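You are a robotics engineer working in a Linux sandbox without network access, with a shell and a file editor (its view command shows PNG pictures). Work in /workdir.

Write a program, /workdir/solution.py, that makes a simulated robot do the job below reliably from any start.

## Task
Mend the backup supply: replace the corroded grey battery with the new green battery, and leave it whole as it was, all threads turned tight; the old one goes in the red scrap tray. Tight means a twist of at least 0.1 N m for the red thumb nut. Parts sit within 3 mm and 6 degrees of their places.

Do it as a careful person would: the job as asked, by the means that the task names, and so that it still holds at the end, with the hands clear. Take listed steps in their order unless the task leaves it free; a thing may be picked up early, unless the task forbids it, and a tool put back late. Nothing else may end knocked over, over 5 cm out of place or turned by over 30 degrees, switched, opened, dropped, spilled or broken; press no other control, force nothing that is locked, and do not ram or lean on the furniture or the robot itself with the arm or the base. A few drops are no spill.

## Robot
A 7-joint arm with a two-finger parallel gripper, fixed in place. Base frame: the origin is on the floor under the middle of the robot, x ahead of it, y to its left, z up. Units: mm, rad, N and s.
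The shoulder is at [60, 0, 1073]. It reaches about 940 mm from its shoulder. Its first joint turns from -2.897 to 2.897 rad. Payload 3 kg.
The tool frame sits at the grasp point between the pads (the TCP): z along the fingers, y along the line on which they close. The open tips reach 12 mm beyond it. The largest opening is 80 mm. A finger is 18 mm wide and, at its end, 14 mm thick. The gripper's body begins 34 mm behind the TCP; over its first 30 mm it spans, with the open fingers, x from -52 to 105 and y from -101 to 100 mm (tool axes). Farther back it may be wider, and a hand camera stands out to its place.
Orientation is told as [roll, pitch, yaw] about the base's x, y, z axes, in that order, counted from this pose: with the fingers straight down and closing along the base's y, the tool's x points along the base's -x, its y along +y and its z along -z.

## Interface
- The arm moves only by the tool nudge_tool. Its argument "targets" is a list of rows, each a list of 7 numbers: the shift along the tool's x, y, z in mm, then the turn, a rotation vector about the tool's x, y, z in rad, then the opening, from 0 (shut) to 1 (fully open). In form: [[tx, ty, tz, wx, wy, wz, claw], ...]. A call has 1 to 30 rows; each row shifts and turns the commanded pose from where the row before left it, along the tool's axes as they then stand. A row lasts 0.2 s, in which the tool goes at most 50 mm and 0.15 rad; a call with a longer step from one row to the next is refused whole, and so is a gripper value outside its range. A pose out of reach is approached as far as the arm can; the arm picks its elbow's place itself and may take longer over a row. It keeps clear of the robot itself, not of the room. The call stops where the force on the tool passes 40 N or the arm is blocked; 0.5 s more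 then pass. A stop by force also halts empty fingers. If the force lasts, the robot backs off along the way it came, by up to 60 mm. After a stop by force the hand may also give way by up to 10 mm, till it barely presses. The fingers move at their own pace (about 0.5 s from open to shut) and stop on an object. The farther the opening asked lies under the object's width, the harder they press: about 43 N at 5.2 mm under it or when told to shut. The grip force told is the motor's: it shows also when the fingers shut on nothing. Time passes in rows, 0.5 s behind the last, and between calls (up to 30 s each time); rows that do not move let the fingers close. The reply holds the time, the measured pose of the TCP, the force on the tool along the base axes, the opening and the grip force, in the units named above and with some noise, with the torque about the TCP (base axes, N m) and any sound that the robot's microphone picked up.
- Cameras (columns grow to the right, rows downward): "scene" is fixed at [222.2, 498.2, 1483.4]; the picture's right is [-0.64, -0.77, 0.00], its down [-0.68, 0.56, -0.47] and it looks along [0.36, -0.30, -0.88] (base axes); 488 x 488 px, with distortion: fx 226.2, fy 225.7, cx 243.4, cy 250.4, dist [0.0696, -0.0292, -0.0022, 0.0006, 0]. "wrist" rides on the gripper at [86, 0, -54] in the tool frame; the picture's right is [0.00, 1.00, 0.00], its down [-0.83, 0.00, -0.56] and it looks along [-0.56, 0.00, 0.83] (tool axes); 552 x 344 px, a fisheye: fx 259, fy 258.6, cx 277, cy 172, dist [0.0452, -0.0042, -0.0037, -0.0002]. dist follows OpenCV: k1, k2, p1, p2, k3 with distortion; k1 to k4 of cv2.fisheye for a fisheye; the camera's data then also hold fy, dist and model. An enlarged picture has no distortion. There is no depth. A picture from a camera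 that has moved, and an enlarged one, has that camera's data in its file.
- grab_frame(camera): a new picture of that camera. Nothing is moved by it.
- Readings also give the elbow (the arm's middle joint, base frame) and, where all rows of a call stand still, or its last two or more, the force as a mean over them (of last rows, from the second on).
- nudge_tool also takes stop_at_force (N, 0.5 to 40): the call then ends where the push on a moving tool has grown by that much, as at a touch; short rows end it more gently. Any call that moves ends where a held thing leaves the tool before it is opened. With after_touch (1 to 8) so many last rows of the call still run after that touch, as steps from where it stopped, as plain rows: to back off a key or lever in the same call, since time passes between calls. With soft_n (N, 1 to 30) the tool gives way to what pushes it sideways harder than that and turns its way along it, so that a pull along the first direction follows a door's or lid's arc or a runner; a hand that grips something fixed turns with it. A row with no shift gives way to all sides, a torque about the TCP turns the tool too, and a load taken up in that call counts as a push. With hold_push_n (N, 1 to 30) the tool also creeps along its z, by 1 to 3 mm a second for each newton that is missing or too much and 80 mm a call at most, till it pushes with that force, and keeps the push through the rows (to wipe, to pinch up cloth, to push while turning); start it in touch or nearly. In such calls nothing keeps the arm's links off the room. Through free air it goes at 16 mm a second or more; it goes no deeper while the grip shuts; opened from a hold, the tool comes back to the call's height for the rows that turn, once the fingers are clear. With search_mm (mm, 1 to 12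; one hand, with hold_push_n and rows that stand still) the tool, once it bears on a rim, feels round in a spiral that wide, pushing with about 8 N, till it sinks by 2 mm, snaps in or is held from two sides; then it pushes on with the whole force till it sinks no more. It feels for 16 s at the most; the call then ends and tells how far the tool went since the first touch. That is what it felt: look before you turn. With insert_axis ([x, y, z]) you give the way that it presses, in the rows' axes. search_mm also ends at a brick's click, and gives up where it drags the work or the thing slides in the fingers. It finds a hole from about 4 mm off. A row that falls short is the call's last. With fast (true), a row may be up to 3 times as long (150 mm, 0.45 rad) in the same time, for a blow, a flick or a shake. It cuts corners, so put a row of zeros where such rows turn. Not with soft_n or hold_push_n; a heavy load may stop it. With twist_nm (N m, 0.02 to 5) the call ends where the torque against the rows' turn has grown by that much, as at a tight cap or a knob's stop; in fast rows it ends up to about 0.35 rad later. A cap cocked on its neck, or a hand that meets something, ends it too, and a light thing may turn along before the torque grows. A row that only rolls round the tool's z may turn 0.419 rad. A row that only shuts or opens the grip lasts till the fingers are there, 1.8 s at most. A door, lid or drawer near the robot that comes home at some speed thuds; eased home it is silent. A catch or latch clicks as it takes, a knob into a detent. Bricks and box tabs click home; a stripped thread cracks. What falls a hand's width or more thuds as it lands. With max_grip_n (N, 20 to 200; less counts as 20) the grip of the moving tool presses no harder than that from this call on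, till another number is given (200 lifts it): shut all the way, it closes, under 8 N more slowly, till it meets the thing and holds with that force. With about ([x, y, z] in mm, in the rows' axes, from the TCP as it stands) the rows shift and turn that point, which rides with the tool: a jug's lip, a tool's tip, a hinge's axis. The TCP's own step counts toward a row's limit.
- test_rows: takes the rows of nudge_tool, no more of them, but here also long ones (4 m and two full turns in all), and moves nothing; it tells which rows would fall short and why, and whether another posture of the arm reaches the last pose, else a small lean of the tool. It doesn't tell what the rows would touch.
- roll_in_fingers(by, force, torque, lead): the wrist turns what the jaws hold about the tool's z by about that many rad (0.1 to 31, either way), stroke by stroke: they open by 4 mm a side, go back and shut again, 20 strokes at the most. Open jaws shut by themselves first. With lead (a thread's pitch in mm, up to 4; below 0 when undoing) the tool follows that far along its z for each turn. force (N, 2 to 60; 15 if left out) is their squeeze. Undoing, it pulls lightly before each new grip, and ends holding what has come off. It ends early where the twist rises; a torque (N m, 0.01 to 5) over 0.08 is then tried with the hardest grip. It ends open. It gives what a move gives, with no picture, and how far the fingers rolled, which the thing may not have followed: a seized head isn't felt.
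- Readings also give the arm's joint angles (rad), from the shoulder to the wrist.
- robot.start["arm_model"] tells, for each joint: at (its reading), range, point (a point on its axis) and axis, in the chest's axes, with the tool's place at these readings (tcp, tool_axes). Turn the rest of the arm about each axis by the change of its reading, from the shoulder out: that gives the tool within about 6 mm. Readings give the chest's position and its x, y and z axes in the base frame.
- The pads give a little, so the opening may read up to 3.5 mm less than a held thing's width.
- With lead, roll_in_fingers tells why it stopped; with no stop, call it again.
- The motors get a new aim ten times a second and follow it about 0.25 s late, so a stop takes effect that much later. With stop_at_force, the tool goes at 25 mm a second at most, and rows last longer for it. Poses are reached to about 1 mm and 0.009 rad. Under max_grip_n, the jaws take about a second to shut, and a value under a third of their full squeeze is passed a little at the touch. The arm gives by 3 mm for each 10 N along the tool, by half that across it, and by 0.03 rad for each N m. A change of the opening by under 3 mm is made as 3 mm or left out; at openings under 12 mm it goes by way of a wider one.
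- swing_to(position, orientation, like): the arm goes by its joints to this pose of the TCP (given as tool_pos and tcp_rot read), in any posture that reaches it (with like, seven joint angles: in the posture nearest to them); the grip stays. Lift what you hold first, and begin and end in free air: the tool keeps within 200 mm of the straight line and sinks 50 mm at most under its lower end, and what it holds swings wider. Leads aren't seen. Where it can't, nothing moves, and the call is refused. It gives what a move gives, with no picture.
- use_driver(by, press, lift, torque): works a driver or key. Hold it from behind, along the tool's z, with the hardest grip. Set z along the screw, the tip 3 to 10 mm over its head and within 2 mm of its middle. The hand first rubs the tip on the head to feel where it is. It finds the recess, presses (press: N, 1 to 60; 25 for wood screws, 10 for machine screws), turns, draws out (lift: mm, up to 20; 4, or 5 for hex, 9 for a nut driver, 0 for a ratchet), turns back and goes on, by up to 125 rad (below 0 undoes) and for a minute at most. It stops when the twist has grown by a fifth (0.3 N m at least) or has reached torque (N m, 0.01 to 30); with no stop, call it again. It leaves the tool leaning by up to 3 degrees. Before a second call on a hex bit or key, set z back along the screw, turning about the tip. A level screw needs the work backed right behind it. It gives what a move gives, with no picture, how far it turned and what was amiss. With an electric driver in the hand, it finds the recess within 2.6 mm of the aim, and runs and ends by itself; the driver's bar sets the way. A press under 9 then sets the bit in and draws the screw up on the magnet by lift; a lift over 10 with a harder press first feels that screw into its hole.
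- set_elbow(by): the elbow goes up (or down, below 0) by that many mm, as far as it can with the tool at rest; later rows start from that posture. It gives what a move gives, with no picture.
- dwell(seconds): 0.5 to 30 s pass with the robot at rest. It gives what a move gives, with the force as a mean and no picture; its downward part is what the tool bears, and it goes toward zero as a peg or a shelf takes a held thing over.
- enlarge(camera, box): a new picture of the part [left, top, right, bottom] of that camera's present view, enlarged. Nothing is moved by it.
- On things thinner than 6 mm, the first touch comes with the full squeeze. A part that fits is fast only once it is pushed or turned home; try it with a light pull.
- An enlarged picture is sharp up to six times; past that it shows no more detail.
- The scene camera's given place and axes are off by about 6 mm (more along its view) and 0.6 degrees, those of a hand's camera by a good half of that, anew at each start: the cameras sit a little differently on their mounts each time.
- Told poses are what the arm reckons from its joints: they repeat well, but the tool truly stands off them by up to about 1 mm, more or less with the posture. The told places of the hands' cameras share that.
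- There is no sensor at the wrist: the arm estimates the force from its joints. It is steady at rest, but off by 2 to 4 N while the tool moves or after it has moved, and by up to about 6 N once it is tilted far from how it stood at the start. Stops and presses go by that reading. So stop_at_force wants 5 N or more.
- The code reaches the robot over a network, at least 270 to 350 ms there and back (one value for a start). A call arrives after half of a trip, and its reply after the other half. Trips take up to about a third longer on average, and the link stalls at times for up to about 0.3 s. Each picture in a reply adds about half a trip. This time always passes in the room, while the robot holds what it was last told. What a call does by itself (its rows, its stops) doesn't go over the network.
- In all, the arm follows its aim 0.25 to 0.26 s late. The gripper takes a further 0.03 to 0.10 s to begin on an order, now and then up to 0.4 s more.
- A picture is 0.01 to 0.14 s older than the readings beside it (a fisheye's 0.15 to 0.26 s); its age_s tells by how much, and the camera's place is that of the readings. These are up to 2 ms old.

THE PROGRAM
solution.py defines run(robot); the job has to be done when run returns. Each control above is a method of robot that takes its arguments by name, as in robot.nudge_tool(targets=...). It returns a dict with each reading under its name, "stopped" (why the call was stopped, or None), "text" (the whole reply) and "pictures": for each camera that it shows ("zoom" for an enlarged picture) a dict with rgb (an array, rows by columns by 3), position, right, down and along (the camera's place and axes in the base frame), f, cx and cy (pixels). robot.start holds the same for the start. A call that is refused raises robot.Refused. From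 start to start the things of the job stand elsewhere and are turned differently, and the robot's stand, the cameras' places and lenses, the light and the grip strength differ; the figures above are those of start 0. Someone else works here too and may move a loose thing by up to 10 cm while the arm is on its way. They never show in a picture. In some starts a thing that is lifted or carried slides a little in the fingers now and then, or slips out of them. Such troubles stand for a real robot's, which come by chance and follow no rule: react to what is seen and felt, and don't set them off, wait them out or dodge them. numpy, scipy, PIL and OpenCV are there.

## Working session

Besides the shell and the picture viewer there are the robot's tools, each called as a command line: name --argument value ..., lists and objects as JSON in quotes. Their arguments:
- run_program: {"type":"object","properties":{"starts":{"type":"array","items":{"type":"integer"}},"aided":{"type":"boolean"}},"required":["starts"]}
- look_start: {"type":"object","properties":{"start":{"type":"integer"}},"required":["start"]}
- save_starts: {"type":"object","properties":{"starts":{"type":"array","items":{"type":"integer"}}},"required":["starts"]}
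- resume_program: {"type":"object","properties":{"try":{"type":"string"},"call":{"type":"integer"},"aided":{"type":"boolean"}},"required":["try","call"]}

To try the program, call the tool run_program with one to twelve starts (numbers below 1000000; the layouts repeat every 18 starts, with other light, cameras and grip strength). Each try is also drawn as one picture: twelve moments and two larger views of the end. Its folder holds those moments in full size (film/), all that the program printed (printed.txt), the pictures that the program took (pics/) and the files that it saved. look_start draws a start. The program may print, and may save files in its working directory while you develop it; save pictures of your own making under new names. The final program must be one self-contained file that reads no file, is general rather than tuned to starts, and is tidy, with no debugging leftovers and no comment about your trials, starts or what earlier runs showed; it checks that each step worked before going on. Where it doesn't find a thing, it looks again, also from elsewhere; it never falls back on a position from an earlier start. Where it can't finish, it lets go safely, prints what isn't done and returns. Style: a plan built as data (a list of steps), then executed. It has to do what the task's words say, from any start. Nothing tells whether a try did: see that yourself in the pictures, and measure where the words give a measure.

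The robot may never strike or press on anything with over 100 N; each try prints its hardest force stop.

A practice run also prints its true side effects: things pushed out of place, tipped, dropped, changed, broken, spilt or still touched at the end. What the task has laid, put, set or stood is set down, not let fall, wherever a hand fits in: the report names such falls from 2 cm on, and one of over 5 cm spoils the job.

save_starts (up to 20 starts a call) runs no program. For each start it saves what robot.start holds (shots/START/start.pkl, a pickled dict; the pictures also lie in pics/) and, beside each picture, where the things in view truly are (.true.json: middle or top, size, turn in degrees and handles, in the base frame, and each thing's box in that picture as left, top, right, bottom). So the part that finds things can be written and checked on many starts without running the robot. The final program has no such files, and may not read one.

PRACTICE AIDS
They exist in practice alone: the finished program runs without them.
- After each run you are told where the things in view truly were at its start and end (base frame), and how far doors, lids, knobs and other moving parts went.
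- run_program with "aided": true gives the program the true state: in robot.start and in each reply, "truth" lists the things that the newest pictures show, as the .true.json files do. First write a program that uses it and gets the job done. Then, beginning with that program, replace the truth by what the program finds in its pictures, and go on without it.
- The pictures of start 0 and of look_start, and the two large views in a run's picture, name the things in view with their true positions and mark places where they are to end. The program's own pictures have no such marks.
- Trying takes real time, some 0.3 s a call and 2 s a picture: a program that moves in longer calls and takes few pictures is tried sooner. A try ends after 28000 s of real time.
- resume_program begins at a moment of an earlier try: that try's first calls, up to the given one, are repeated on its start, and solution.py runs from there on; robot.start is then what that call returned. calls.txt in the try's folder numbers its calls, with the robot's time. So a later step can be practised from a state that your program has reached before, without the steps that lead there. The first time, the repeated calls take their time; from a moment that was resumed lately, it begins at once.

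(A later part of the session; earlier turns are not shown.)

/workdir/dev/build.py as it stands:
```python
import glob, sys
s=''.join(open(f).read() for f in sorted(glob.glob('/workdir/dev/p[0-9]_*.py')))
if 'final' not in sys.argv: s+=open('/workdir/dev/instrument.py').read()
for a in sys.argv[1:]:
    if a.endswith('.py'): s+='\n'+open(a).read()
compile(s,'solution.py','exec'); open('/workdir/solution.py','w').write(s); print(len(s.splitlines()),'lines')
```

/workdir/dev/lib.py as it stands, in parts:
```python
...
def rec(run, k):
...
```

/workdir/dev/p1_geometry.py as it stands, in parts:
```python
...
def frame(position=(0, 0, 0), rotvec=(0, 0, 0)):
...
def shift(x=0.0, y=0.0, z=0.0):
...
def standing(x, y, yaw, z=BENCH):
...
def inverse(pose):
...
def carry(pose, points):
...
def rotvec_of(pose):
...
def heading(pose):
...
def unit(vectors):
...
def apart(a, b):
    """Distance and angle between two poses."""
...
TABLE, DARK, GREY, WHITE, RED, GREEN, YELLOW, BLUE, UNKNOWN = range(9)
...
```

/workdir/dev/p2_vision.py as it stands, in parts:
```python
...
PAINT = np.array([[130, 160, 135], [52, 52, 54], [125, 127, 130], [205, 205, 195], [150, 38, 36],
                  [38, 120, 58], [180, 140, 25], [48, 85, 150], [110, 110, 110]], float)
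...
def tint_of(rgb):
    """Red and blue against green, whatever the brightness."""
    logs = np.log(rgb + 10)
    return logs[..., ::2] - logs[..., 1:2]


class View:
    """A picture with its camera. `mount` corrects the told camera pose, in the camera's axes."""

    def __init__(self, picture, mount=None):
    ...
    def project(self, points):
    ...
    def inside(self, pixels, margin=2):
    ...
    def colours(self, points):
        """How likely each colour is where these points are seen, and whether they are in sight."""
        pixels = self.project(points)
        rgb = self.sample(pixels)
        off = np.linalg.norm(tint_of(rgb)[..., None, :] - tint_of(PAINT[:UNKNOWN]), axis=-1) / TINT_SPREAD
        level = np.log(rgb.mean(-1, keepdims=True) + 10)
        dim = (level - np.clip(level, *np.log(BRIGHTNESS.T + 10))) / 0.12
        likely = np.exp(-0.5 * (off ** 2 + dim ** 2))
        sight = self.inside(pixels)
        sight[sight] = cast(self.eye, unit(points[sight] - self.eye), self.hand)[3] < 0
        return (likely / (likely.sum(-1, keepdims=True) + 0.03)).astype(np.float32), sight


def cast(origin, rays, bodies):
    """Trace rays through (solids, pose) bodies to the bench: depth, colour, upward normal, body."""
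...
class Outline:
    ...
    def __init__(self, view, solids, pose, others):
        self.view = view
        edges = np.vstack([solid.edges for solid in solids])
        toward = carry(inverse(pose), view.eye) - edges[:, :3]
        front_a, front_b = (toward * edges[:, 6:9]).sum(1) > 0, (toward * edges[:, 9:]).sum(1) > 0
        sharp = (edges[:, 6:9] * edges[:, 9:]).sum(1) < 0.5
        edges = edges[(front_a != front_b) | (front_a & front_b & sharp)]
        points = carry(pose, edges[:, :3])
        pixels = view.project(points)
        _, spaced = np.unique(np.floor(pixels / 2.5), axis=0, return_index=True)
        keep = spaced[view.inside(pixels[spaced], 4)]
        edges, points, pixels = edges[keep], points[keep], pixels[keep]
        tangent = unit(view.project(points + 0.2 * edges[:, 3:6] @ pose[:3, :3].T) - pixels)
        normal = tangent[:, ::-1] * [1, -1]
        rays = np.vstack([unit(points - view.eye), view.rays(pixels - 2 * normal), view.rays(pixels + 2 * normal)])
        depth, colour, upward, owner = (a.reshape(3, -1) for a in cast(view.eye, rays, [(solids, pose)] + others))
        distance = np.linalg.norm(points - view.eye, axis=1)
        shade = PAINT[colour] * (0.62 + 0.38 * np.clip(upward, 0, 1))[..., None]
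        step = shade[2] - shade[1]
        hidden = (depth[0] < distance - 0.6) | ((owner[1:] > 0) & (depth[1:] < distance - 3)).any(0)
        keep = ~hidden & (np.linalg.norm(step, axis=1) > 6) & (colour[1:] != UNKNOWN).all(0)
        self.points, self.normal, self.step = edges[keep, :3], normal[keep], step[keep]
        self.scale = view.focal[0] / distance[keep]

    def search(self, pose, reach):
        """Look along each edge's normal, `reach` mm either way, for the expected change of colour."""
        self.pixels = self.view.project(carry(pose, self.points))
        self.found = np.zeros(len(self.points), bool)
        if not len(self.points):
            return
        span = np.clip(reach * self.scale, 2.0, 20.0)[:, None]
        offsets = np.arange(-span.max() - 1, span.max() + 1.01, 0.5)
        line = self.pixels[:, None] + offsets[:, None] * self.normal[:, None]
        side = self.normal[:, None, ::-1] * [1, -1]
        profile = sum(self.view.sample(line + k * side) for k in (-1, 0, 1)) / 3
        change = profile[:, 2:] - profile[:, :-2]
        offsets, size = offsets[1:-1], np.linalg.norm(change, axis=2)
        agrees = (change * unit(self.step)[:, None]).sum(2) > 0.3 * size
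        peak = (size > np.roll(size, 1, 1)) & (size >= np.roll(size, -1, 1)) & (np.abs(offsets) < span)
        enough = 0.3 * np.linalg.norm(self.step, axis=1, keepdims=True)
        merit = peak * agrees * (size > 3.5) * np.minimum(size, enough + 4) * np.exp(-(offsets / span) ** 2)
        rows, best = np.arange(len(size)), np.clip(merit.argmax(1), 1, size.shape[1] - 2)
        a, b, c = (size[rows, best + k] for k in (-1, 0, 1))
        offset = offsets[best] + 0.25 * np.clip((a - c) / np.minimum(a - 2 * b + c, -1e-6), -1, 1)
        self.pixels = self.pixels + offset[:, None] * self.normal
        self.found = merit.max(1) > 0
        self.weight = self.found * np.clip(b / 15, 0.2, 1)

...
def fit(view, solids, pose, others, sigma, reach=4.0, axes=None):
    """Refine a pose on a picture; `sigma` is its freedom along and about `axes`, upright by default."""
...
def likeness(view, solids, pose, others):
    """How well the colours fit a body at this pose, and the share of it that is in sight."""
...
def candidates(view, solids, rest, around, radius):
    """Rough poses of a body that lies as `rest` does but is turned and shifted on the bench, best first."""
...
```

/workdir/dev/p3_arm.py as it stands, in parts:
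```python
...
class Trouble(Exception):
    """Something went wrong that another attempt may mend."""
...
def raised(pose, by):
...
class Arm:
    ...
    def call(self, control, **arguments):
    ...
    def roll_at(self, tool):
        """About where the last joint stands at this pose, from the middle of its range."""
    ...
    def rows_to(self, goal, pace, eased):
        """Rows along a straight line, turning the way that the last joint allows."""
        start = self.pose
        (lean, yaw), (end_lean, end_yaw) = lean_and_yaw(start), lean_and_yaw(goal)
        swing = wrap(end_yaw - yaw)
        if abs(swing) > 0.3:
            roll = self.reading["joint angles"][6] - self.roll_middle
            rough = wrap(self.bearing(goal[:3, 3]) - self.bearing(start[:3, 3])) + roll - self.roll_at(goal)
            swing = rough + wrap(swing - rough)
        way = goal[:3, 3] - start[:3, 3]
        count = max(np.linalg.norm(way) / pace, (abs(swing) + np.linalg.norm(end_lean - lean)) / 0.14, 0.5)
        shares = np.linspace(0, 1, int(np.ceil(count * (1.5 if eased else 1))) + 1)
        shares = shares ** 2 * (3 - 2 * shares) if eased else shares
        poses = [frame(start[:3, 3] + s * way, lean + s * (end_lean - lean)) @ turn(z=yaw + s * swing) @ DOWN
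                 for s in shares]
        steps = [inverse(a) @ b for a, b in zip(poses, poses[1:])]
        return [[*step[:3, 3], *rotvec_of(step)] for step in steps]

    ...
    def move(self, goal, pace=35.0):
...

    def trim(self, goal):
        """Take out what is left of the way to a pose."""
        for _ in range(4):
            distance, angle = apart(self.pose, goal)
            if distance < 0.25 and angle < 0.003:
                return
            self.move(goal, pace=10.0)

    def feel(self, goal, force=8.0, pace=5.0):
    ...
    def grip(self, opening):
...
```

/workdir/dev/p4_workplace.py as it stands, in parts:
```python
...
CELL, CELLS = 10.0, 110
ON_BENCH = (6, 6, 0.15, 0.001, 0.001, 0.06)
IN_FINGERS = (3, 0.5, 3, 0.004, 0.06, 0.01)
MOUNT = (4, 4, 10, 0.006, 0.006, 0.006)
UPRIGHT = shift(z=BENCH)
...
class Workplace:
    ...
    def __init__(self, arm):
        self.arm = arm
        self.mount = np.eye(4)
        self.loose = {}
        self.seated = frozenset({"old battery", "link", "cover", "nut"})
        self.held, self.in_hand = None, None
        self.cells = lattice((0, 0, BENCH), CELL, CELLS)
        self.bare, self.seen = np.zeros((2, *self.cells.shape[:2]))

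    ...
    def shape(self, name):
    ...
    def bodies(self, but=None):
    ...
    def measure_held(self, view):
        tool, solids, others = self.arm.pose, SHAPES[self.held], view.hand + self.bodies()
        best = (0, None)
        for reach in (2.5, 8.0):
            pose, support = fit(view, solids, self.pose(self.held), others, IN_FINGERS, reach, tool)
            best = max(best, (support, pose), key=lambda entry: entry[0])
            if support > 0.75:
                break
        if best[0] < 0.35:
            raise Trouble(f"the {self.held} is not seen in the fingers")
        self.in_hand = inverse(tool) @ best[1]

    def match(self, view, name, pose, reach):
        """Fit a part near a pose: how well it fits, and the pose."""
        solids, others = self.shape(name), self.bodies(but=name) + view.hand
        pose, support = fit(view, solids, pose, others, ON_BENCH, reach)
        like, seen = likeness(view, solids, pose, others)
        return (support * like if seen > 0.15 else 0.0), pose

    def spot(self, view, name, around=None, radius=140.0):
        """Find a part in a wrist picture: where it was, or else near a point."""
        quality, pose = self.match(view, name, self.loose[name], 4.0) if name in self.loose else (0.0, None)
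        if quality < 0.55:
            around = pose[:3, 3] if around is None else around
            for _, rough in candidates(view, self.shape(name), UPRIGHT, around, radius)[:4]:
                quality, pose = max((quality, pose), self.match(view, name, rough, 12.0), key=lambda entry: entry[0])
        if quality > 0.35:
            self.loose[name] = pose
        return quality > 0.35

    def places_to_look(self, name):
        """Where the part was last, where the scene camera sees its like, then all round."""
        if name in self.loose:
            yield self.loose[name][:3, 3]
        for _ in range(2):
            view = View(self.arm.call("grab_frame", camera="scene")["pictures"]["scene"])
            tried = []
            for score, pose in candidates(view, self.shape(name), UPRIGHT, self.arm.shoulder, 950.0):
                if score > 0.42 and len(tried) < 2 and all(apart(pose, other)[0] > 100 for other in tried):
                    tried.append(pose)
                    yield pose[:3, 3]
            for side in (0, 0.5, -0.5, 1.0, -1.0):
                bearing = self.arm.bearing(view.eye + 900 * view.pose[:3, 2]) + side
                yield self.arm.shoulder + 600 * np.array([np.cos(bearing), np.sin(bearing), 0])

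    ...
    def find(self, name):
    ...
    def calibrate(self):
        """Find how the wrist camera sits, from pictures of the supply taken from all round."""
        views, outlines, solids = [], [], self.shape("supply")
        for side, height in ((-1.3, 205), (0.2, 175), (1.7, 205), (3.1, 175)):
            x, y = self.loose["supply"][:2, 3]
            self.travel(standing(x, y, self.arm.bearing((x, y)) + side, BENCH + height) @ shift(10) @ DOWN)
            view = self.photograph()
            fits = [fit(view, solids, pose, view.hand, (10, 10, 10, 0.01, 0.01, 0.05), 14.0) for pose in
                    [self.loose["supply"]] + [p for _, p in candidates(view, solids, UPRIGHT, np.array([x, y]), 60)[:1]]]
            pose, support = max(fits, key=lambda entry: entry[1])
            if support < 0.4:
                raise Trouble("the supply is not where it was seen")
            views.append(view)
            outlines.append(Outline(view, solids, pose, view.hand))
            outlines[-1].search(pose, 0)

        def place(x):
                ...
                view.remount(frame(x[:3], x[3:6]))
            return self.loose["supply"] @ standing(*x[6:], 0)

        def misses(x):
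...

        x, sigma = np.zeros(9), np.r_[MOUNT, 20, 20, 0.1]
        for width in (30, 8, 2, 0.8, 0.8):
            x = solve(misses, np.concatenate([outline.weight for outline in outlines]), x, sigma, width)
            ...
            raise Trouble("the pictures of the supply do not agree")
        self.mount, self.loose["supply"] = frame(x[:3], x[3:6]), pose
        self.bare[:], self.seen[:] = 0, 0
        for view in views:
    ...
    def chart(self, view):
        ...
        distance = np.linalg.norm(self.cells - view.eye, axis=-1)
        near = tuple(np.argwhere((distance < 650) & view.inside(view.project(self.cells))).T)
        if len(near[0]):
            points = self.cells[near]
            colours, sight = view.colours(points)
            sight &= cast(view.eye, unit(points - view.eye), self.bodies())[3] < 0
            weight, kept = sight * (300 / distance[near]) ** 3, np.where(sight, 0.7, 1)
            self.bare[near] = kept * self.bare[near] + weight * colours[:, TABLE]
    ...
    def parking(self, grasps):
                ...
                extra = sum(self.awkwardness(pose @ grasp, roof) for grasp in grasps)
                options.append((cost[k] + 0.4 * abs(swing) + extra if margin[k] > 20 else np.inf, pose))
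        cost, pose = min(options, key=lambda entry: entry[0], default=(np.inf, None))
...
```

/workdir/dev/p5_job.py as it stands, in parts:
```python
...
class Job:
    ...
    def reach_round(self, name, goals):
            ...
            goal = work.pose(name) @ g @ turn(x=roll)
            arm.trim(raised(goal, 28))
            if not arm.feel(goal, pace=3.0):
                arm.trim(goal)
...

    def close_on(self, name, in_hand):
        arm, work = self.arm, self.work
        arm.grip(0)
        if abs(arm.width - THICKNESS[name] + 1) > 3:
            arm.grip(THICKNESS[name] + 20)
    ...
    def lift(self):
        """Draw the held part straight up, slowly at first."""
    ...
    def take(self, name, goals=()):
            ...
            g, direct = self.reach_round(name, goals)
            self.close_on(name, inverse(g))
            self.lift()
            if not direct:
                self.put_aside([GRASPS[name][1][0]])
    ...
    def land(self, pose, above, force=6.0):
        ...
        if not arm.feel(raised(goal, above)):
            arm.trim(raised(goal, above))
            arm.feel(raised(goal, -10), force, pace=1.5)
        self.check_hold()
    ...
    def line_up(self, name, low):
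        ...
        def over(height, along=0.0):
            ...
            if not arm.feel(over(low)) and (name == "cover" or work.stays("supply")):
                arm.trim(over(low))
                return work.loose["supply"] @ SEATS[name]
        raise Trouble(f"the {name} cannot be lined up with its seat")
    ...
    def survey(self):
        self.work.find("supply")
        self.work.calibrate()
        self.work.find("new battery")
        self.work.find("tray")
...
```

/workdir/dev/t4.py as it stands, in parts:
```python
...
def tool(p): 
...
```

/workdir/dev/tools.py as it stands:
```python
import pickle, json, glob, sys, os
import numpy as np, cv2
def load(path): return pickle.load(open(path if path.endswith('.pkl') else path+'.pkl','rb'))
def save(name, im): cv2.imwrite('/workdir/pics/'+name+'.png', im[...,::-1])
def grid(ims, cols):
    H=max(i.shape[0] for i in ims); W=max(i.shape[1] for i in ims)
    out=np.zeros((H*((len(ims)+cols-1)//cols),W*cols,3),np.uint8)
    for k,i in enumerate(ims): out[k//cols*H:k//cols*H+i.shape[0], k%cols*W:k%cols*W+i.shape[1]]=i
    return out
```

View /workdir/pics/m.png

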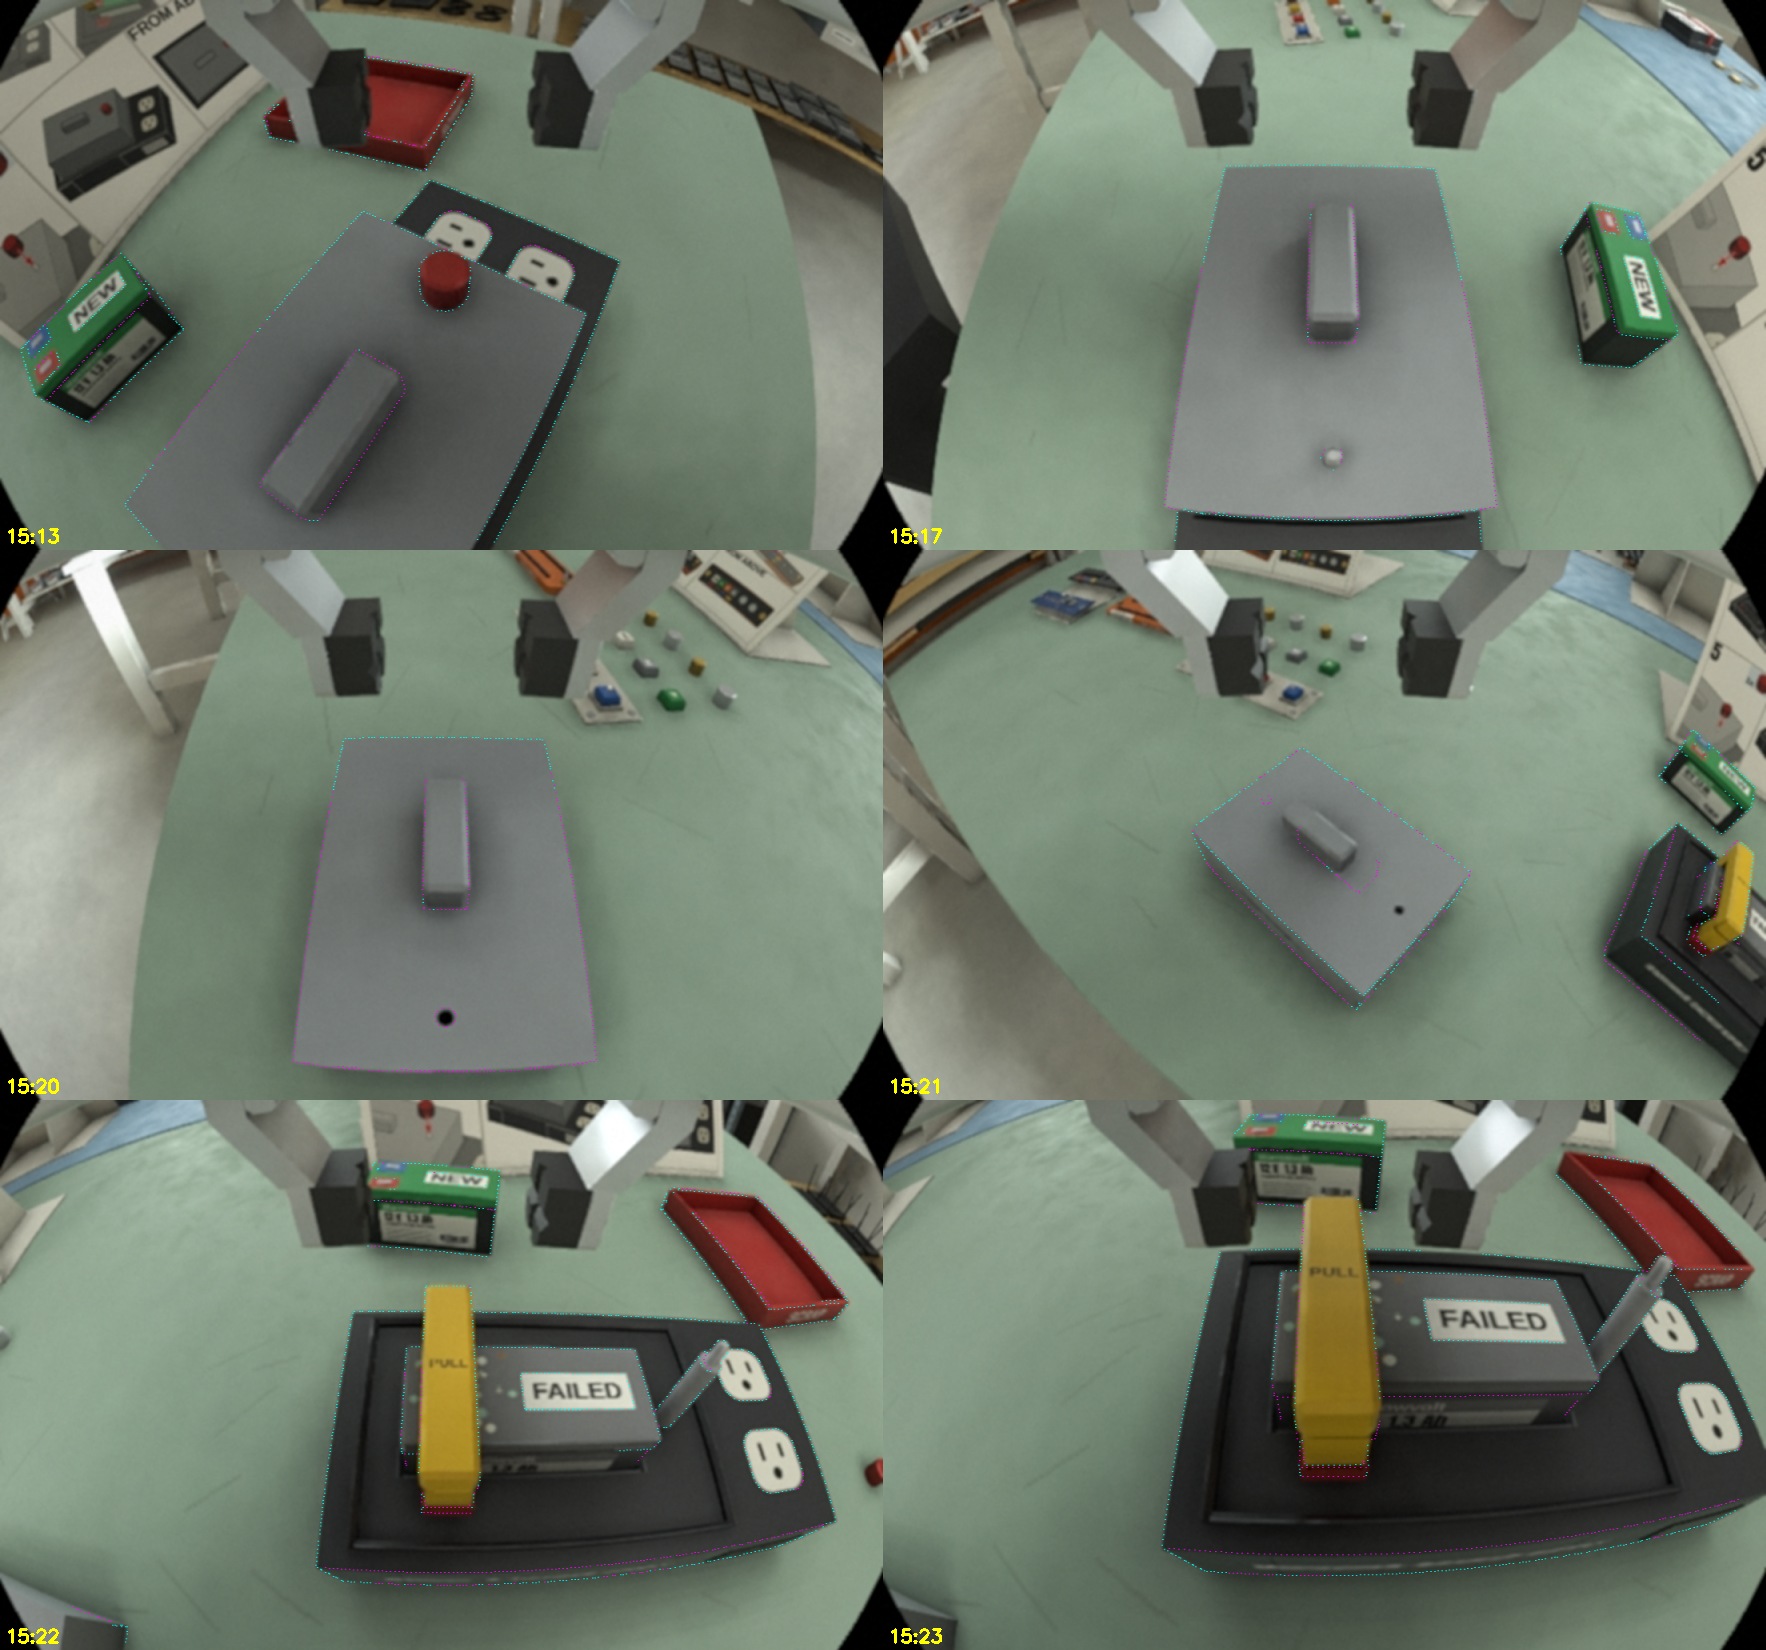

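```bash
cd /workdir; python3 - <<'E'
def sub(f, a, b, n=1):
    s=open(f).read(); assert s.count(a)>=1, (f,a); open(f,'w').write(s.replace(a,b))
f='dev/p2_vision.py'
sub(f,'''    return logs[..., ::2] - logs[..., 1:2]
''','''    return logs[..., ::2] - logs[..., 1:2]


def level_of(rgb):
    return np.log(rgb.mean(-1, keepdims=True) + 10)
''')
sub(f,'''        level = np.log(rgb.mean(-1, keepdims=True) + 10)
        dim''','''        level = level_of(rgb)
        dim''')
sub(f,'''        shade = PAINT[colour] * (0.62 + 0.38 * np.clip(upward, 0, 1))[..., None]
        step = shade[2] - shade[1]
        hidden = (depth[0] < distance - 0.6) | ((owner[1:] > 0) & (depth[1:] < distance - 3)).any(0)
        keep = ~hidden & (np.linalg.norm(step, axis=1) > 6) & (colour[1:] != UNKNOWN).all(0)
        self.points, self.normal, self.step = edges[keep, :3], normal[keep], step[keep]
        self.scale = view.focal[0] / distance[keep]
''','''        shade = PAINT[colour] * (0.62 + 0.38 * np.clip(upward, 0, 1))[..., None]
        tint, level = tint_of(PAINT[colour[2]]) - tint_of(PAINT[colour[1]]), level_of(shade[2]) - level_of(shade[1])
        crease = (front_a & front_b)[traced][keep] & (colour[1] != DARK)
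        level = np.where(crease[:, None], level, level - np.clip(level, -0.45, 0.45))
        step = np.c_[2 * tint, level]
        hidden = (depth[0] < distance - 0.6) | ((owner[1:] > 0) & (depth[1:] < distance - 3)).any(0)
        keep = ~hidden & (np.linalg.norm(step, axis=1) > 0.2) & (colour[1:] != UNKNOWN).all(0)
        self.points, self.normal, self.step = edges[keep, :3], normal[keep], step[keep]
        self.scale = view.focal[0] / distance[keep]
''')
sub(f,'''        edges = edges[(front_a != front_b) | (front_a & front_b & sharp)]
''','''        traced = (front_a != front_b) | (front_a & front_b & sharp)
        edges = edges[traced]
''')
sub(f,'''        offsets = np.arange(-span.max() - 1, span.max() + 1.01, 0.5)''','''        offsets = np.arange(-span.max() - 2, span.max() + 2.01, 0.5)''')
sub(f,'''        change = profile[:, 2:] - profile[:, :-2]
        offsets, size = offsets[1:-1], np.linalg.norm(change, axis=2)
        agrees = (change * unit(self.step)[:, None]).sum(2) > 0.3 * size
        peak = (size > np.roll(size, 1, 1)) & (size >= np.roll(size, -1, 1)) & (np.abs(offsets) < span)
        enough = 0.3 * np.linalg.norm(self.step, axis=1, keepdims=True)
        merit = peak * agrees * (size > 3.5) * np.minimum(size, enough + 4) * np.exp(-(offsets / span) ** 2)
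''','''        offsets, size = offsets[3:-3], np.linalg.norm(profile[:, 4:-2] - profile[:, 2:-4], axis=2)
        look = np.concatenate([2 * tint_of(profile), level_of(profile)], -1)
        share = ((look[:, 6:] - look[:, :-6]) * self.step[:, None]).sum(2) / (self.step ** 2).sum(1, keepdims=True)
        peak = (size > np.roll(size, 1, 1)) & (size >= np.roll(size, -1, 1)) & (np.abs(offsets) < span)
        merit = peak * (share > 0.15) * (size > 2.5) * np.minimum(share, 0.6) * np.exp(-(offsets / span) ** 2)
''')

f='dev/p3_arm.py'
sub(f,'''        shares = np.linspace(0, 1, int(np.ceil(count * (1.5 if eased else 1))) + 1)
        shares = shares ** 2 * (3 - 2 * shares) if eased else shares
''','''        count = int(np.ceil(count * (1.5 if eased else 1)))
        legs = int(np.ceil(count / 30))
        leg, part = np.divmod(np.linspace(0, legs, legs * int(np.ceil(count / legs)) + 1), 1)
        shares = (leg + (part ** 2 * (3 - 2 * part) if eased else part)) / legs
''')
sub(f,'''    def trim(self, goal):
        """Take out what is left of the way to a pose."""
        for _ in range(4):
            distance, angle = apart(self.pose, goal)
            if distance < 0.25 and angle < 0.003:
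                return
            self.move(goal, pace=10.0)
''','''    def trim(self, goal, point=(0, 0, 0)):
        """Take out what is left of the way to a pose, as it shows at this point of the tool."""
        for _ in range(3):
            error = carry(goal, point) - carry(self.pose, point)
            if apart(self.pose, goal)[1] > 0.018:
                self.move(goal, pace=10.0)
            elif np.linalg.norm(error * [1, 1, 0.5]) > 0.55:
                self.move(shift(*error) @ self.pose, pace=10.0)
''')

f='dev/p4_workplace.py'
sub(f,'''ON_BENCH = (6, 6, 0.15, 0.001, 0.001, 0.06)
IN_FINGERS = (3, 0.5, 3, 0.004, 0.06, 0.01)
''','''ON_BENCH = (6, 6, 0.3, 0.001, 0.001, 0.06)
UNCALIBRATED = (10, 10, 10, 0.01, 0.01, 0.05)
HELD_FAST = (0.3, 0.3, 0.2, 0.001, 0.002, 0.003)
HELD_SLIPPED = (3, 0.4, 3, 0.004, 0.06, 0.006)
''')
sub(f,'''        self.mount = np.eye(4)
''','''        self.mount, self.freedom = np.eye(4), UNCALIBRATED
''')
sub(f,'''        best = (0, None)
        for reach in (2.5, 8.0):
            pose, support = fit(view, solids, self.pose(self.held), others, IN_FINGERS, reach, tool)
            best = max(best, (support, pose), key=lambda entry: entry[0])
            if support > 0.75:
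                break
''','''        best = (0, None)
        for freedom, reach in ((HELD_FAST, 1.0), (HELD_SLIPPED, 3.0), (HELD_SLIPPED, 9.0)):
            pose, support = fit(view, solids, self.pose(self.held), others, freedom, reach, tool)
            best = (support, pose) if support > best[0] + 0.1 else best
''')
sub(f,'''        pose, support = fit(view, solids, pose, others, ON_BENCH, reach)
''','''        pose, support = fit(view, solids, standing(*pose[:2, 3], heading(pose)), others, self.freedom, reach)
''')
sub(f,'''        quality, pose = self.match(view, name, self.loose[name], 4.0) if name in self.loose else (0.0, None)
        if quality < 0.55:
            around = pose[:3, 3] if around is None else around
            for _, rough in candidates(view, self.shape(name), UPRIGHT, around, radius)[:4]:
                quality, pose = max((quality, pose), self.match(view, name, rough, 12.0), key=lambda entry: entry[0])
''','''        last = self.loose.get(name)
        quality, pose = (0.0, None) if last is None else self.match(view, name, last, 4.0)
        if quality < 0.55:
            around = last[:3, 3] if around is None else around
            fits = [self.match(view, name, rough, 12.0)
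                    for _, rough in candidates(view, self.shape(name), UPRIGHT, around, radius)[:4]]
            quality, pose = max([(quality, pose)] + fits,
                                key=lambda entry: entry[0] - (0 if last is None else 0.04 * apart(entry[1], last)[1]))
''')
sub(f,'''            view = View(self.arm.call("grab_frame", camera="scene")["pictures"]["scene"])
            tried = []
            for score, pose in candidates(view, self.shape(name), UPRIGHT, self.arm.shoulder, 950.0):
                if score > 0.42 and len(tried) < 2 and all(apart(pose, other)[0] > 100 for other in tried):
                    tried.append(pose)
                    yield pose[:3, 3]
''','''            view = View(self.arm.call("grab_frame", camera="scene")["pictures"]["scene"])
            yield from (pose[:3, 3] for pose in self.sightings(view, name)[:2])
''')
sub(f,'''    def places_to_look(self, name):''','''    def sightings(self, view, name):
        """Rough poses of things in a scene picture that look like a part, best first."""
        poses = []
        for score, pose in candidates(view, self.shape(name), UPRIGHT, self.arm.shoulder, 950.0):
            if score > 0.42 and all(apart(pose, other)[0] > 100 for other in poses):
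                poses.append(pose)
        return poses

    def places_to_look(self, name):''')
sub(f,'''            fits = [fit(view, solids, pose, view.hand, (10, 10, 10, 0.01, 0.01, 0.05), 14.0) for pose in
                    [self.loose["supply"]] + [p for _, p in candidates(view, solids, UPRIGHT, np.array([x, y]), 60)[:1]]]
            pose, support = max(fits, key=lambda entry: entry[1])
            if support < 0.4:
                raise Trouble("the supply is not where it was seen")
''','''            if not self.spot(view, "supply"):
                raise Trouble("the supply is not where it was seen")
            pose = self.loose["supply"]
''')
sub(f,'''            return self.loose["supply"] @ standing(*x[6:], 0)
''','''            return standing(*(x[6:] + [*last[:2, 3], heading(last)]))
''')
sub(f,'''        x, sigma = np.zeros(9), np.r_[MOUNT, 20, 20, 0.1]
''','''        last, x, sigma = pose, np.zeros(9), np.r_[MOUNT, 20, 20, 0.1]
''')
sub(f,'''        self.mount, self.loose["supply"] = frame(x[:3], x[3:6]), pose
''','''        self.mount, self.freedom, self.loose["supply"] = frame(x[:3], x[3:6]), ON_BENCH, pose
''')
sub(f,'''        near = tuple(np.argwhere((distance < 650) & view.inside(view.project(self.cells))).T)
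        if len(near[0]):
            points = self.cells[near]
            colours, sight = view.colours(points)
            sight &= cast(view.eye, unit(points - view.eye), self.bodies())[3] < 0
            weight''','''        near = (distance < 650) & view.inside(view.project(self.cells))
        if near.any():
            points, unhidden = self.cells[near], near.copy()
            colours, sight = view.colours(points)
            unhidden[near] = sight & (cast(view.eye, unit(points - view.eye), self.bodies())[3] < 0)
            sight = ndimage.binary_erosion(unhidden, np.ones((3, 3)))[near]
            weight''')
sub(f,'''                options.append((cost[k] + 0.4 * abs(swing) + extra if margin[k] > 20 else np.inf, pose))''',
'''                extra += 0.4 * abs(self.arm.roll_at(pose @ grasps[0]) - self.arm.roll_at(self.arm.pose))
                options.append((cost[k] + extra if margin[k] > 20 else np.inf, pose))''')

f='dev/p5_job.py'
sub(f,'''            arm.trim(raised(goal, 28))
''','')
sub(f,'''    def close_on(self, name, in_hand):
        arm, work = self.arm, self.work
        arm.grip(0)
''','''    def close_on(self, name, g, pose):
        """Grip the part at this pose; the pads centre it and bring it square to themselves."""
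        arm, work = self.arm, self.work
        off = inverse(arm.pose) @ pose @ g
        arm.grip(0)
''')
sub(f,'''name, in_hand

''','''name, frame(off[:3, 3] * [1, 0, 1], rotvec_of(off) * [0, 1, 0]) @ inverse(g)

''')
sub(f,'''            self.close_on(name, inverse(g))
            self.lift()
            if not direct''','''            self.close_on(name, g, self.work.pose(name))
            self.lift()
            if not direct''')
sub(f,'''            self.close_on(name, inverse(g))
''','''            self.close_on(name, g, arm.pose @ inverse(g))
''')
sub(f,'''            arm.trim(raised(goal, above))
''','''            arm.trim(raised(goal, above), self.work.in_hand[:3, 3])
''')
sub(f,'''                arm.trim(over(low))
''','')
sub(f,'''        self.work.find("supply")
        self.work.calibrate()
''','''        view = View(self.arm.robot.start["pictures"]["scene"])
        for name in {"supply", "new battery", "tray"} - set(self.work.loose):
            for pose in self.work.sightings(view, name)[:1]:
                self.work.loose[name] = pose
        self.work.find("supply")
        self.work.calibrate()
''')
E
cat > dev/t6.py <<'E'
exec(open('/workdir/dev/lib.py').read())
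for k in range(13,44):
    v,b,d=rec(15,k); out=[]
    for n,(s,p) in b.items():
        if n in ('supply','cover','link') or n==d['after']['held']:
            oth=[x for m,x in b.items() if m!=n]+v.hand
            q,sup=fit(v,s,p,oth,ON_BENCH if n!=d['after']['held'] else HELD_SLIPPED,4,None if n!=d['after']['held'] else d['tool']); l,seen=likeness(v,s,q,oth)
            if seen>0.3: out.append(f'{n} {sup:.2f} {l:.2f} {seen:.2f}')
    print(k,' | '.join(out))
E
python3 dev/t6.py; python3 - <<'E'
exec(open('/workdir/dev/tools.py').read())
save('m',grid([cv2.resize(cv2.imread(f)[:,:,::-1][::-1,::-1][10:130,10:150],None,fx=3,fy=3,interpolation=0) for f in sorted(glob.glob('/workdir/runs/015_start4/map*.png'))],3))
E
```

```text
13 supply 0.93 0.75 0.84
14 supply 0.96 0.72 0.79
15 nut 0.93 0.77 0.98
16 
17 supply 0.95 0.75 0.65
18 supply 0.96 0.76 0.64
19 cover 0.73 0.65 0.97
20 cover 0.91 0.77 0.99
21 supply 0.75 0.75 0.47 | cover 0.86 0.70 1.00
22 supply 0.82 0.76 1.00
23 supply 0.72 0.75 0.96
24 supply 0.77 0.77 0.60 | link 0.64 0.51 0.97
25 link 0.77 0.52 0.97
26 supply 0.82 0.76 0.59 | link 0.62 0.50 0.97
27 supply 0.73 0.78 0.46 | link 0.92 0.83 1.00
28 supply 0.76 0.73 0.82 | link 0.74 0.77 0.45
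29 supply 0.82 0.71 0.74
30 link 0.83 0.65 0.93 | old battery 0.71 0.51 0.75
31 supply 0.74 0.84 0.42 | cover 0.75 0.58 0.51 | link 0.78 0.78 1.00
32 link 0.71 0.83 1.00
33 supply 0.99 0.72 0.60 | cover 0.86 0.62 0.50 | new battery 0.86 0.71 0.76
34 supply 1.00 0.76 0.53 | link 0.00 0.68 0.31 | new battery 0.82 0.66 0.74
35 supply 0.67 0.83 0.49 | link 0.93 0.83 1.00
36 link 0.91 0.74 1.00
37 supply 0.83 0.75 1.00 | link 0.76 0.50 0.97
38 supply 0.74 0.74 0.95 | link 0.66 0.51 0.95
39 cover 0.84 0.76 1.00
40 supply 0.66 0.76 0.45 | cover 0.87 0.69 1.00
41 cover 0.91 0.76 1.00
42 supply 0.70 0.77 0.45 | cover 0.88 0.70 1.00
43 cover 0.92 0.77 1.00
```

View /workdir/pics/m.png

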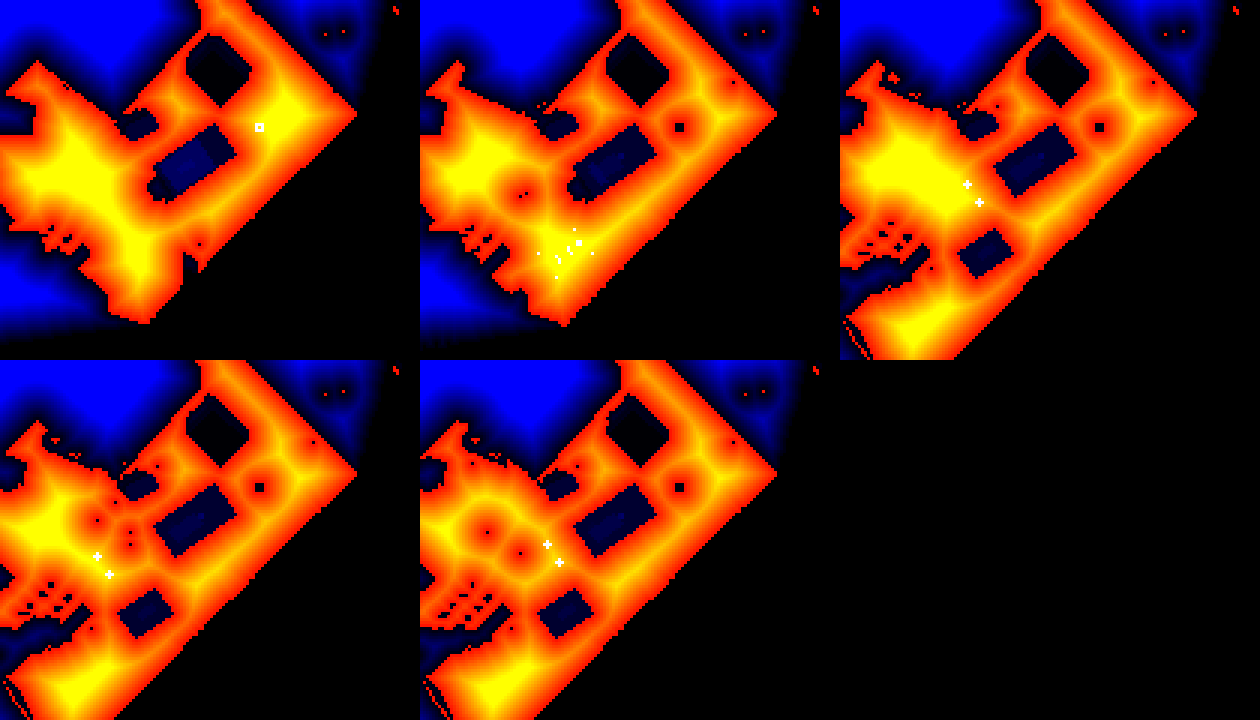

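```bash
cd /workdir; python3 dev/build.py
```

```text
1194 lines
```

run_program --starts '[0,1,3,6,9,15]' --aided true

```text
start 0: the program ran to its end; ended at 485 s after 147 calls; force stops 0; side effects: wups cover is still touched; picture: runs/016_start0/film.png
truly, at the start (base frame, mm): small backup supply middle [617.0, 304.0, 791.0], turned -85.0 degrees; new green battery middle [463.0, 614.0, 766.0], turned -69.0 degrees; battery cover middle [615.0, 334.0, 820.0], turned -85.0 degrees; red thumb nut middle [619.0, 277.0, 842.0], turned -85.0 degrees; red scrap tray top [891.0, 212.0, 744.0], turned 135.0 degrees
truly, at the end (base frame, mm): small backup supply middle [617.0, 304.0, 791.0], turned -85.0 degrees; battery cover middle [615.0, 335.0, 824.0], turned -85.0 degrees; red thumb nut middle [439.0, 260.0, 747.0], turned -42.0 degrees; corroded grey battery middle [891.0, 213.0, 770.0], turned 15.0 degrees; red scrap tray middle [891.0, 212.0, 752.0], turned -45.0 degrees; leaflet middle [961.0, 441.0, 873.0], turned -42.0 degrees
Could not put the cover on: the cover does not sink into its seat.

start 1: the program ran to its end; ended at 396 s after 101 calls; force stops 0; side effects: none; picture: runs/016_start1/film.png
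truly, at the start (base frame, mm): small backup supply middle [274.0, 480.0, 791.0], turned -40.0 degrees; new green battery middle [274.0, 804.0, 766.0], turned 163.0 degrees; battery cover middle [251.0, 500.0, 820.0], turned -40.0 degrees; red thumb nut middle [295.0, 463.0, 842.0], turned -40.0 degrees; red scrap tray top [643.0, 460.0, 744.0], turned 135.0 degrees
truly, at the end (base frame, mm): small backup supply middle [274.0, 480.0, 791.0], turned -40.0 degrees; new green battery middle [274.0, 806.0, 766.0], turned 163.0 degrees; battery cover middle [59.0, 721.0, 772.0], turned 21.0 degrees; yellow battery link middle [498.0, 582.0, 760.0], turned -40.0 degrees; red thumb nut middle [399.0, 641.0, 747.0], turned 127.0 degrees; corroded grey battery middle [645.0, 460.0, 770.0], turned 30.0 degrees; green play keycap middle [106.0, 948.0, 745.0], turned -45.0 degrees; plain silver knob middle [149.0, 990.0, 748.0], turned -45.0 degrees; blue key switch middle [60.0, 902.0, 752.0], turned -45.0 degrees; grey skip keycap middle [74.0, 979.0, 745.0], turned -45.0 degrees; gold thumb nut middle [117.0, 1022.0, 747.0], turned -45.0 degrees; red key switch middle [28.0, 933.0, 752.0], turned -45.0 degrees; white back keycap middle [42.0, 1011.0, 745.0], turned -45.0 degrees; plain silver knob middle [85.0, 1054.0, 748.0], turned -45.0 degrees; yellow key switch middle [-4.0, 965.0, 752.0], turned -45.0 degrees; orange pause keycap middle [11.0, 1043.0, 745.0], turned -45.0 degrees
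Could not put the new battery in: the fingers missed the new battery.

start 3: the program ran to its end; ended at 492 s after 157 calls; force stops 0; side effects: wups cover is still touched; picture: runs/016_start3/film.png
truly, at the start (base frame, mm): small backup supply middle [437.0, -154.0, 791.0], turned -97.0 degrees; new green battery middle [608.0, 51.0, 766.0], turned -54.0 degrees; battery cover middle [440.0, -124.0, 820.0], turned -97.0 degrees; red thumb nut middle [433.0, -180.0, 842.0], turned -97.0 degrees; red scrap tray top [622.0, -307.0, 744.0], turned 18.0 degrees
truly, at the end (base frame, mm): small backup supply middle [437.0, -154.0, 791.0], turned -97.0 degrees; new green battery middle [441.0, -115.0, 786.0], turned -97.0 degrees; battery cover middle [440.0, -122.0, 831.0], turned -97.0 degrees; red thumb nut middle [618.0, -120.0, 747.0], turned -32.0 degrees; corroded grey battery middle [622.0, -306.0, 770.0], turned 93.0 degrees; red scrap tray top [622.0, -307.0, 744.0], turned 18.0 degrees; red scrap tray middle [622.0, -307.0, 752.0], turned -162.0 degrees
Could not put the cover on: the cover does not sink into its seat.

start 6: the program ran to its end; ended at 512 s after 161 calls; force stops 0; side effects: wups cover is still touched; picture: runs/016_start6/film.png
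truly, at the start (base frame, mm): small backup supply middle [494.0, -168.0, 791.0], turned -94.0 degrees; new green battery middle [702.0, 63.0, 766.0], turned 132.0 degrees; battery cover middle [497.0, -138.0, 820.0], turned -94.0 degrees; red thumb nut middle [492.0, -195.0, 842.0], turned -94.0 degrees; red scrap tray top [680.0, -430.0, 744.0], turned 90.0 degrees; red scrap tray middle [680.0, -430.0, 752.0], turned -90.0 degrees
truly, at the end (base frame, mm): small backup supply middle [494.0, -168.0, 791.0], turned -94.0 degrees; battery cover middle [496.0, -137.0, 824.0], turned -94.0 degrees; red thumb nut middle [682.0, -180.0, 747.0], turned 71.0 degrees; red scrap tray middle [680.0, -430.0, 752.0], turned -90.0 degrees; leaflet middle [941.0, -173.0, 873.0], turned -97.0 degrees
Could not put the cover on: the cover does not sink into its seat.

start 9: the program ran to its end; ended at 497 s after 149 calls; force stops 0; side effects: wups cover is still touched; picture: runs/016_start9/film.png
truly, at the start (base frame, mm): small backup supply middle [158.0, 471.0, 791.0], turned 6.0 degrees; new green battery middle [224.0, 693.0, 766.0], turned 24.0 degrees; battery cover middle [128.0, 467.0, 820.0], turned 6.0 degrees; red thumb nut middle [185.0, 474.0, 842.0], turned 6.0 degrees; red scrap tray top [380.0, 680.0, 744.0], turned 180.0 degrees; blue key switch middle [-345.0, 580.0, 752.0], turned 0.0 degrees
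truly, at the end (base frame, mm): small backup supply middle [158.0, 471.0, 791.0], turned 6.0 degrees; battery cover middle [127.0, 468.0, 824.0], turned 6.0 degrees; red thumb nut middle [62.0, 639.0, 747.0], turned 172.0 degrees; corroded grey battery middle [381.0, 681.0, 770.0], turned 60.0 degrees; red scrap tray top [380.0, 680.0, 744.0], turned 180.0 degrees; red scrap tray middle [380.0, 680.0, 752.0], turned 0.0 degrees
Could not put the cover on: the cover does not sink into its seat.

start 15: the program ran to its end; ended at 717 s after 192 calls; force stops 0; side effects: none; picture: runs/016_start15/film.png
truly, at the start (base frame, mm): small backup supply middle [378.0, -550.0, 791.0], turned -135.0 degrees; new green battery middle [537.0, -339.0, 766.0], turned 16.0 degrees; battery cover middle [399.0, -529.0, 820.0], turned -135.0 degrees; red thumb nut middle [359.0, -569.0, 842.0], turned -135.0 degrees; red scrap tray top [247.0, -714.0, 744.0], turned 45.0 degrees
truly, at the end (base frame, mm): small backup supply middle [377.0, -550.0, 791.0], turned -136.0 degrees; battery cover middle [399.0, -528.0, 820.0], turned -136.0 degrees; red thumb nut middle [358.0, -569.0, 842.0], turned 20.0 degrees; corroded grey battery middle [246.0, -714.0, 770.0], turned 150.0 degrees; red scrap tray top [247.0, -714.0, 744.0], turned 45.0 degrees; red scrap tray middle [247.0, -714.0, 752.0], turned -135.0 degrees; leaflet middle [653.0, -623.0, 873.0], turned -153.0 degrees
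Done.
```

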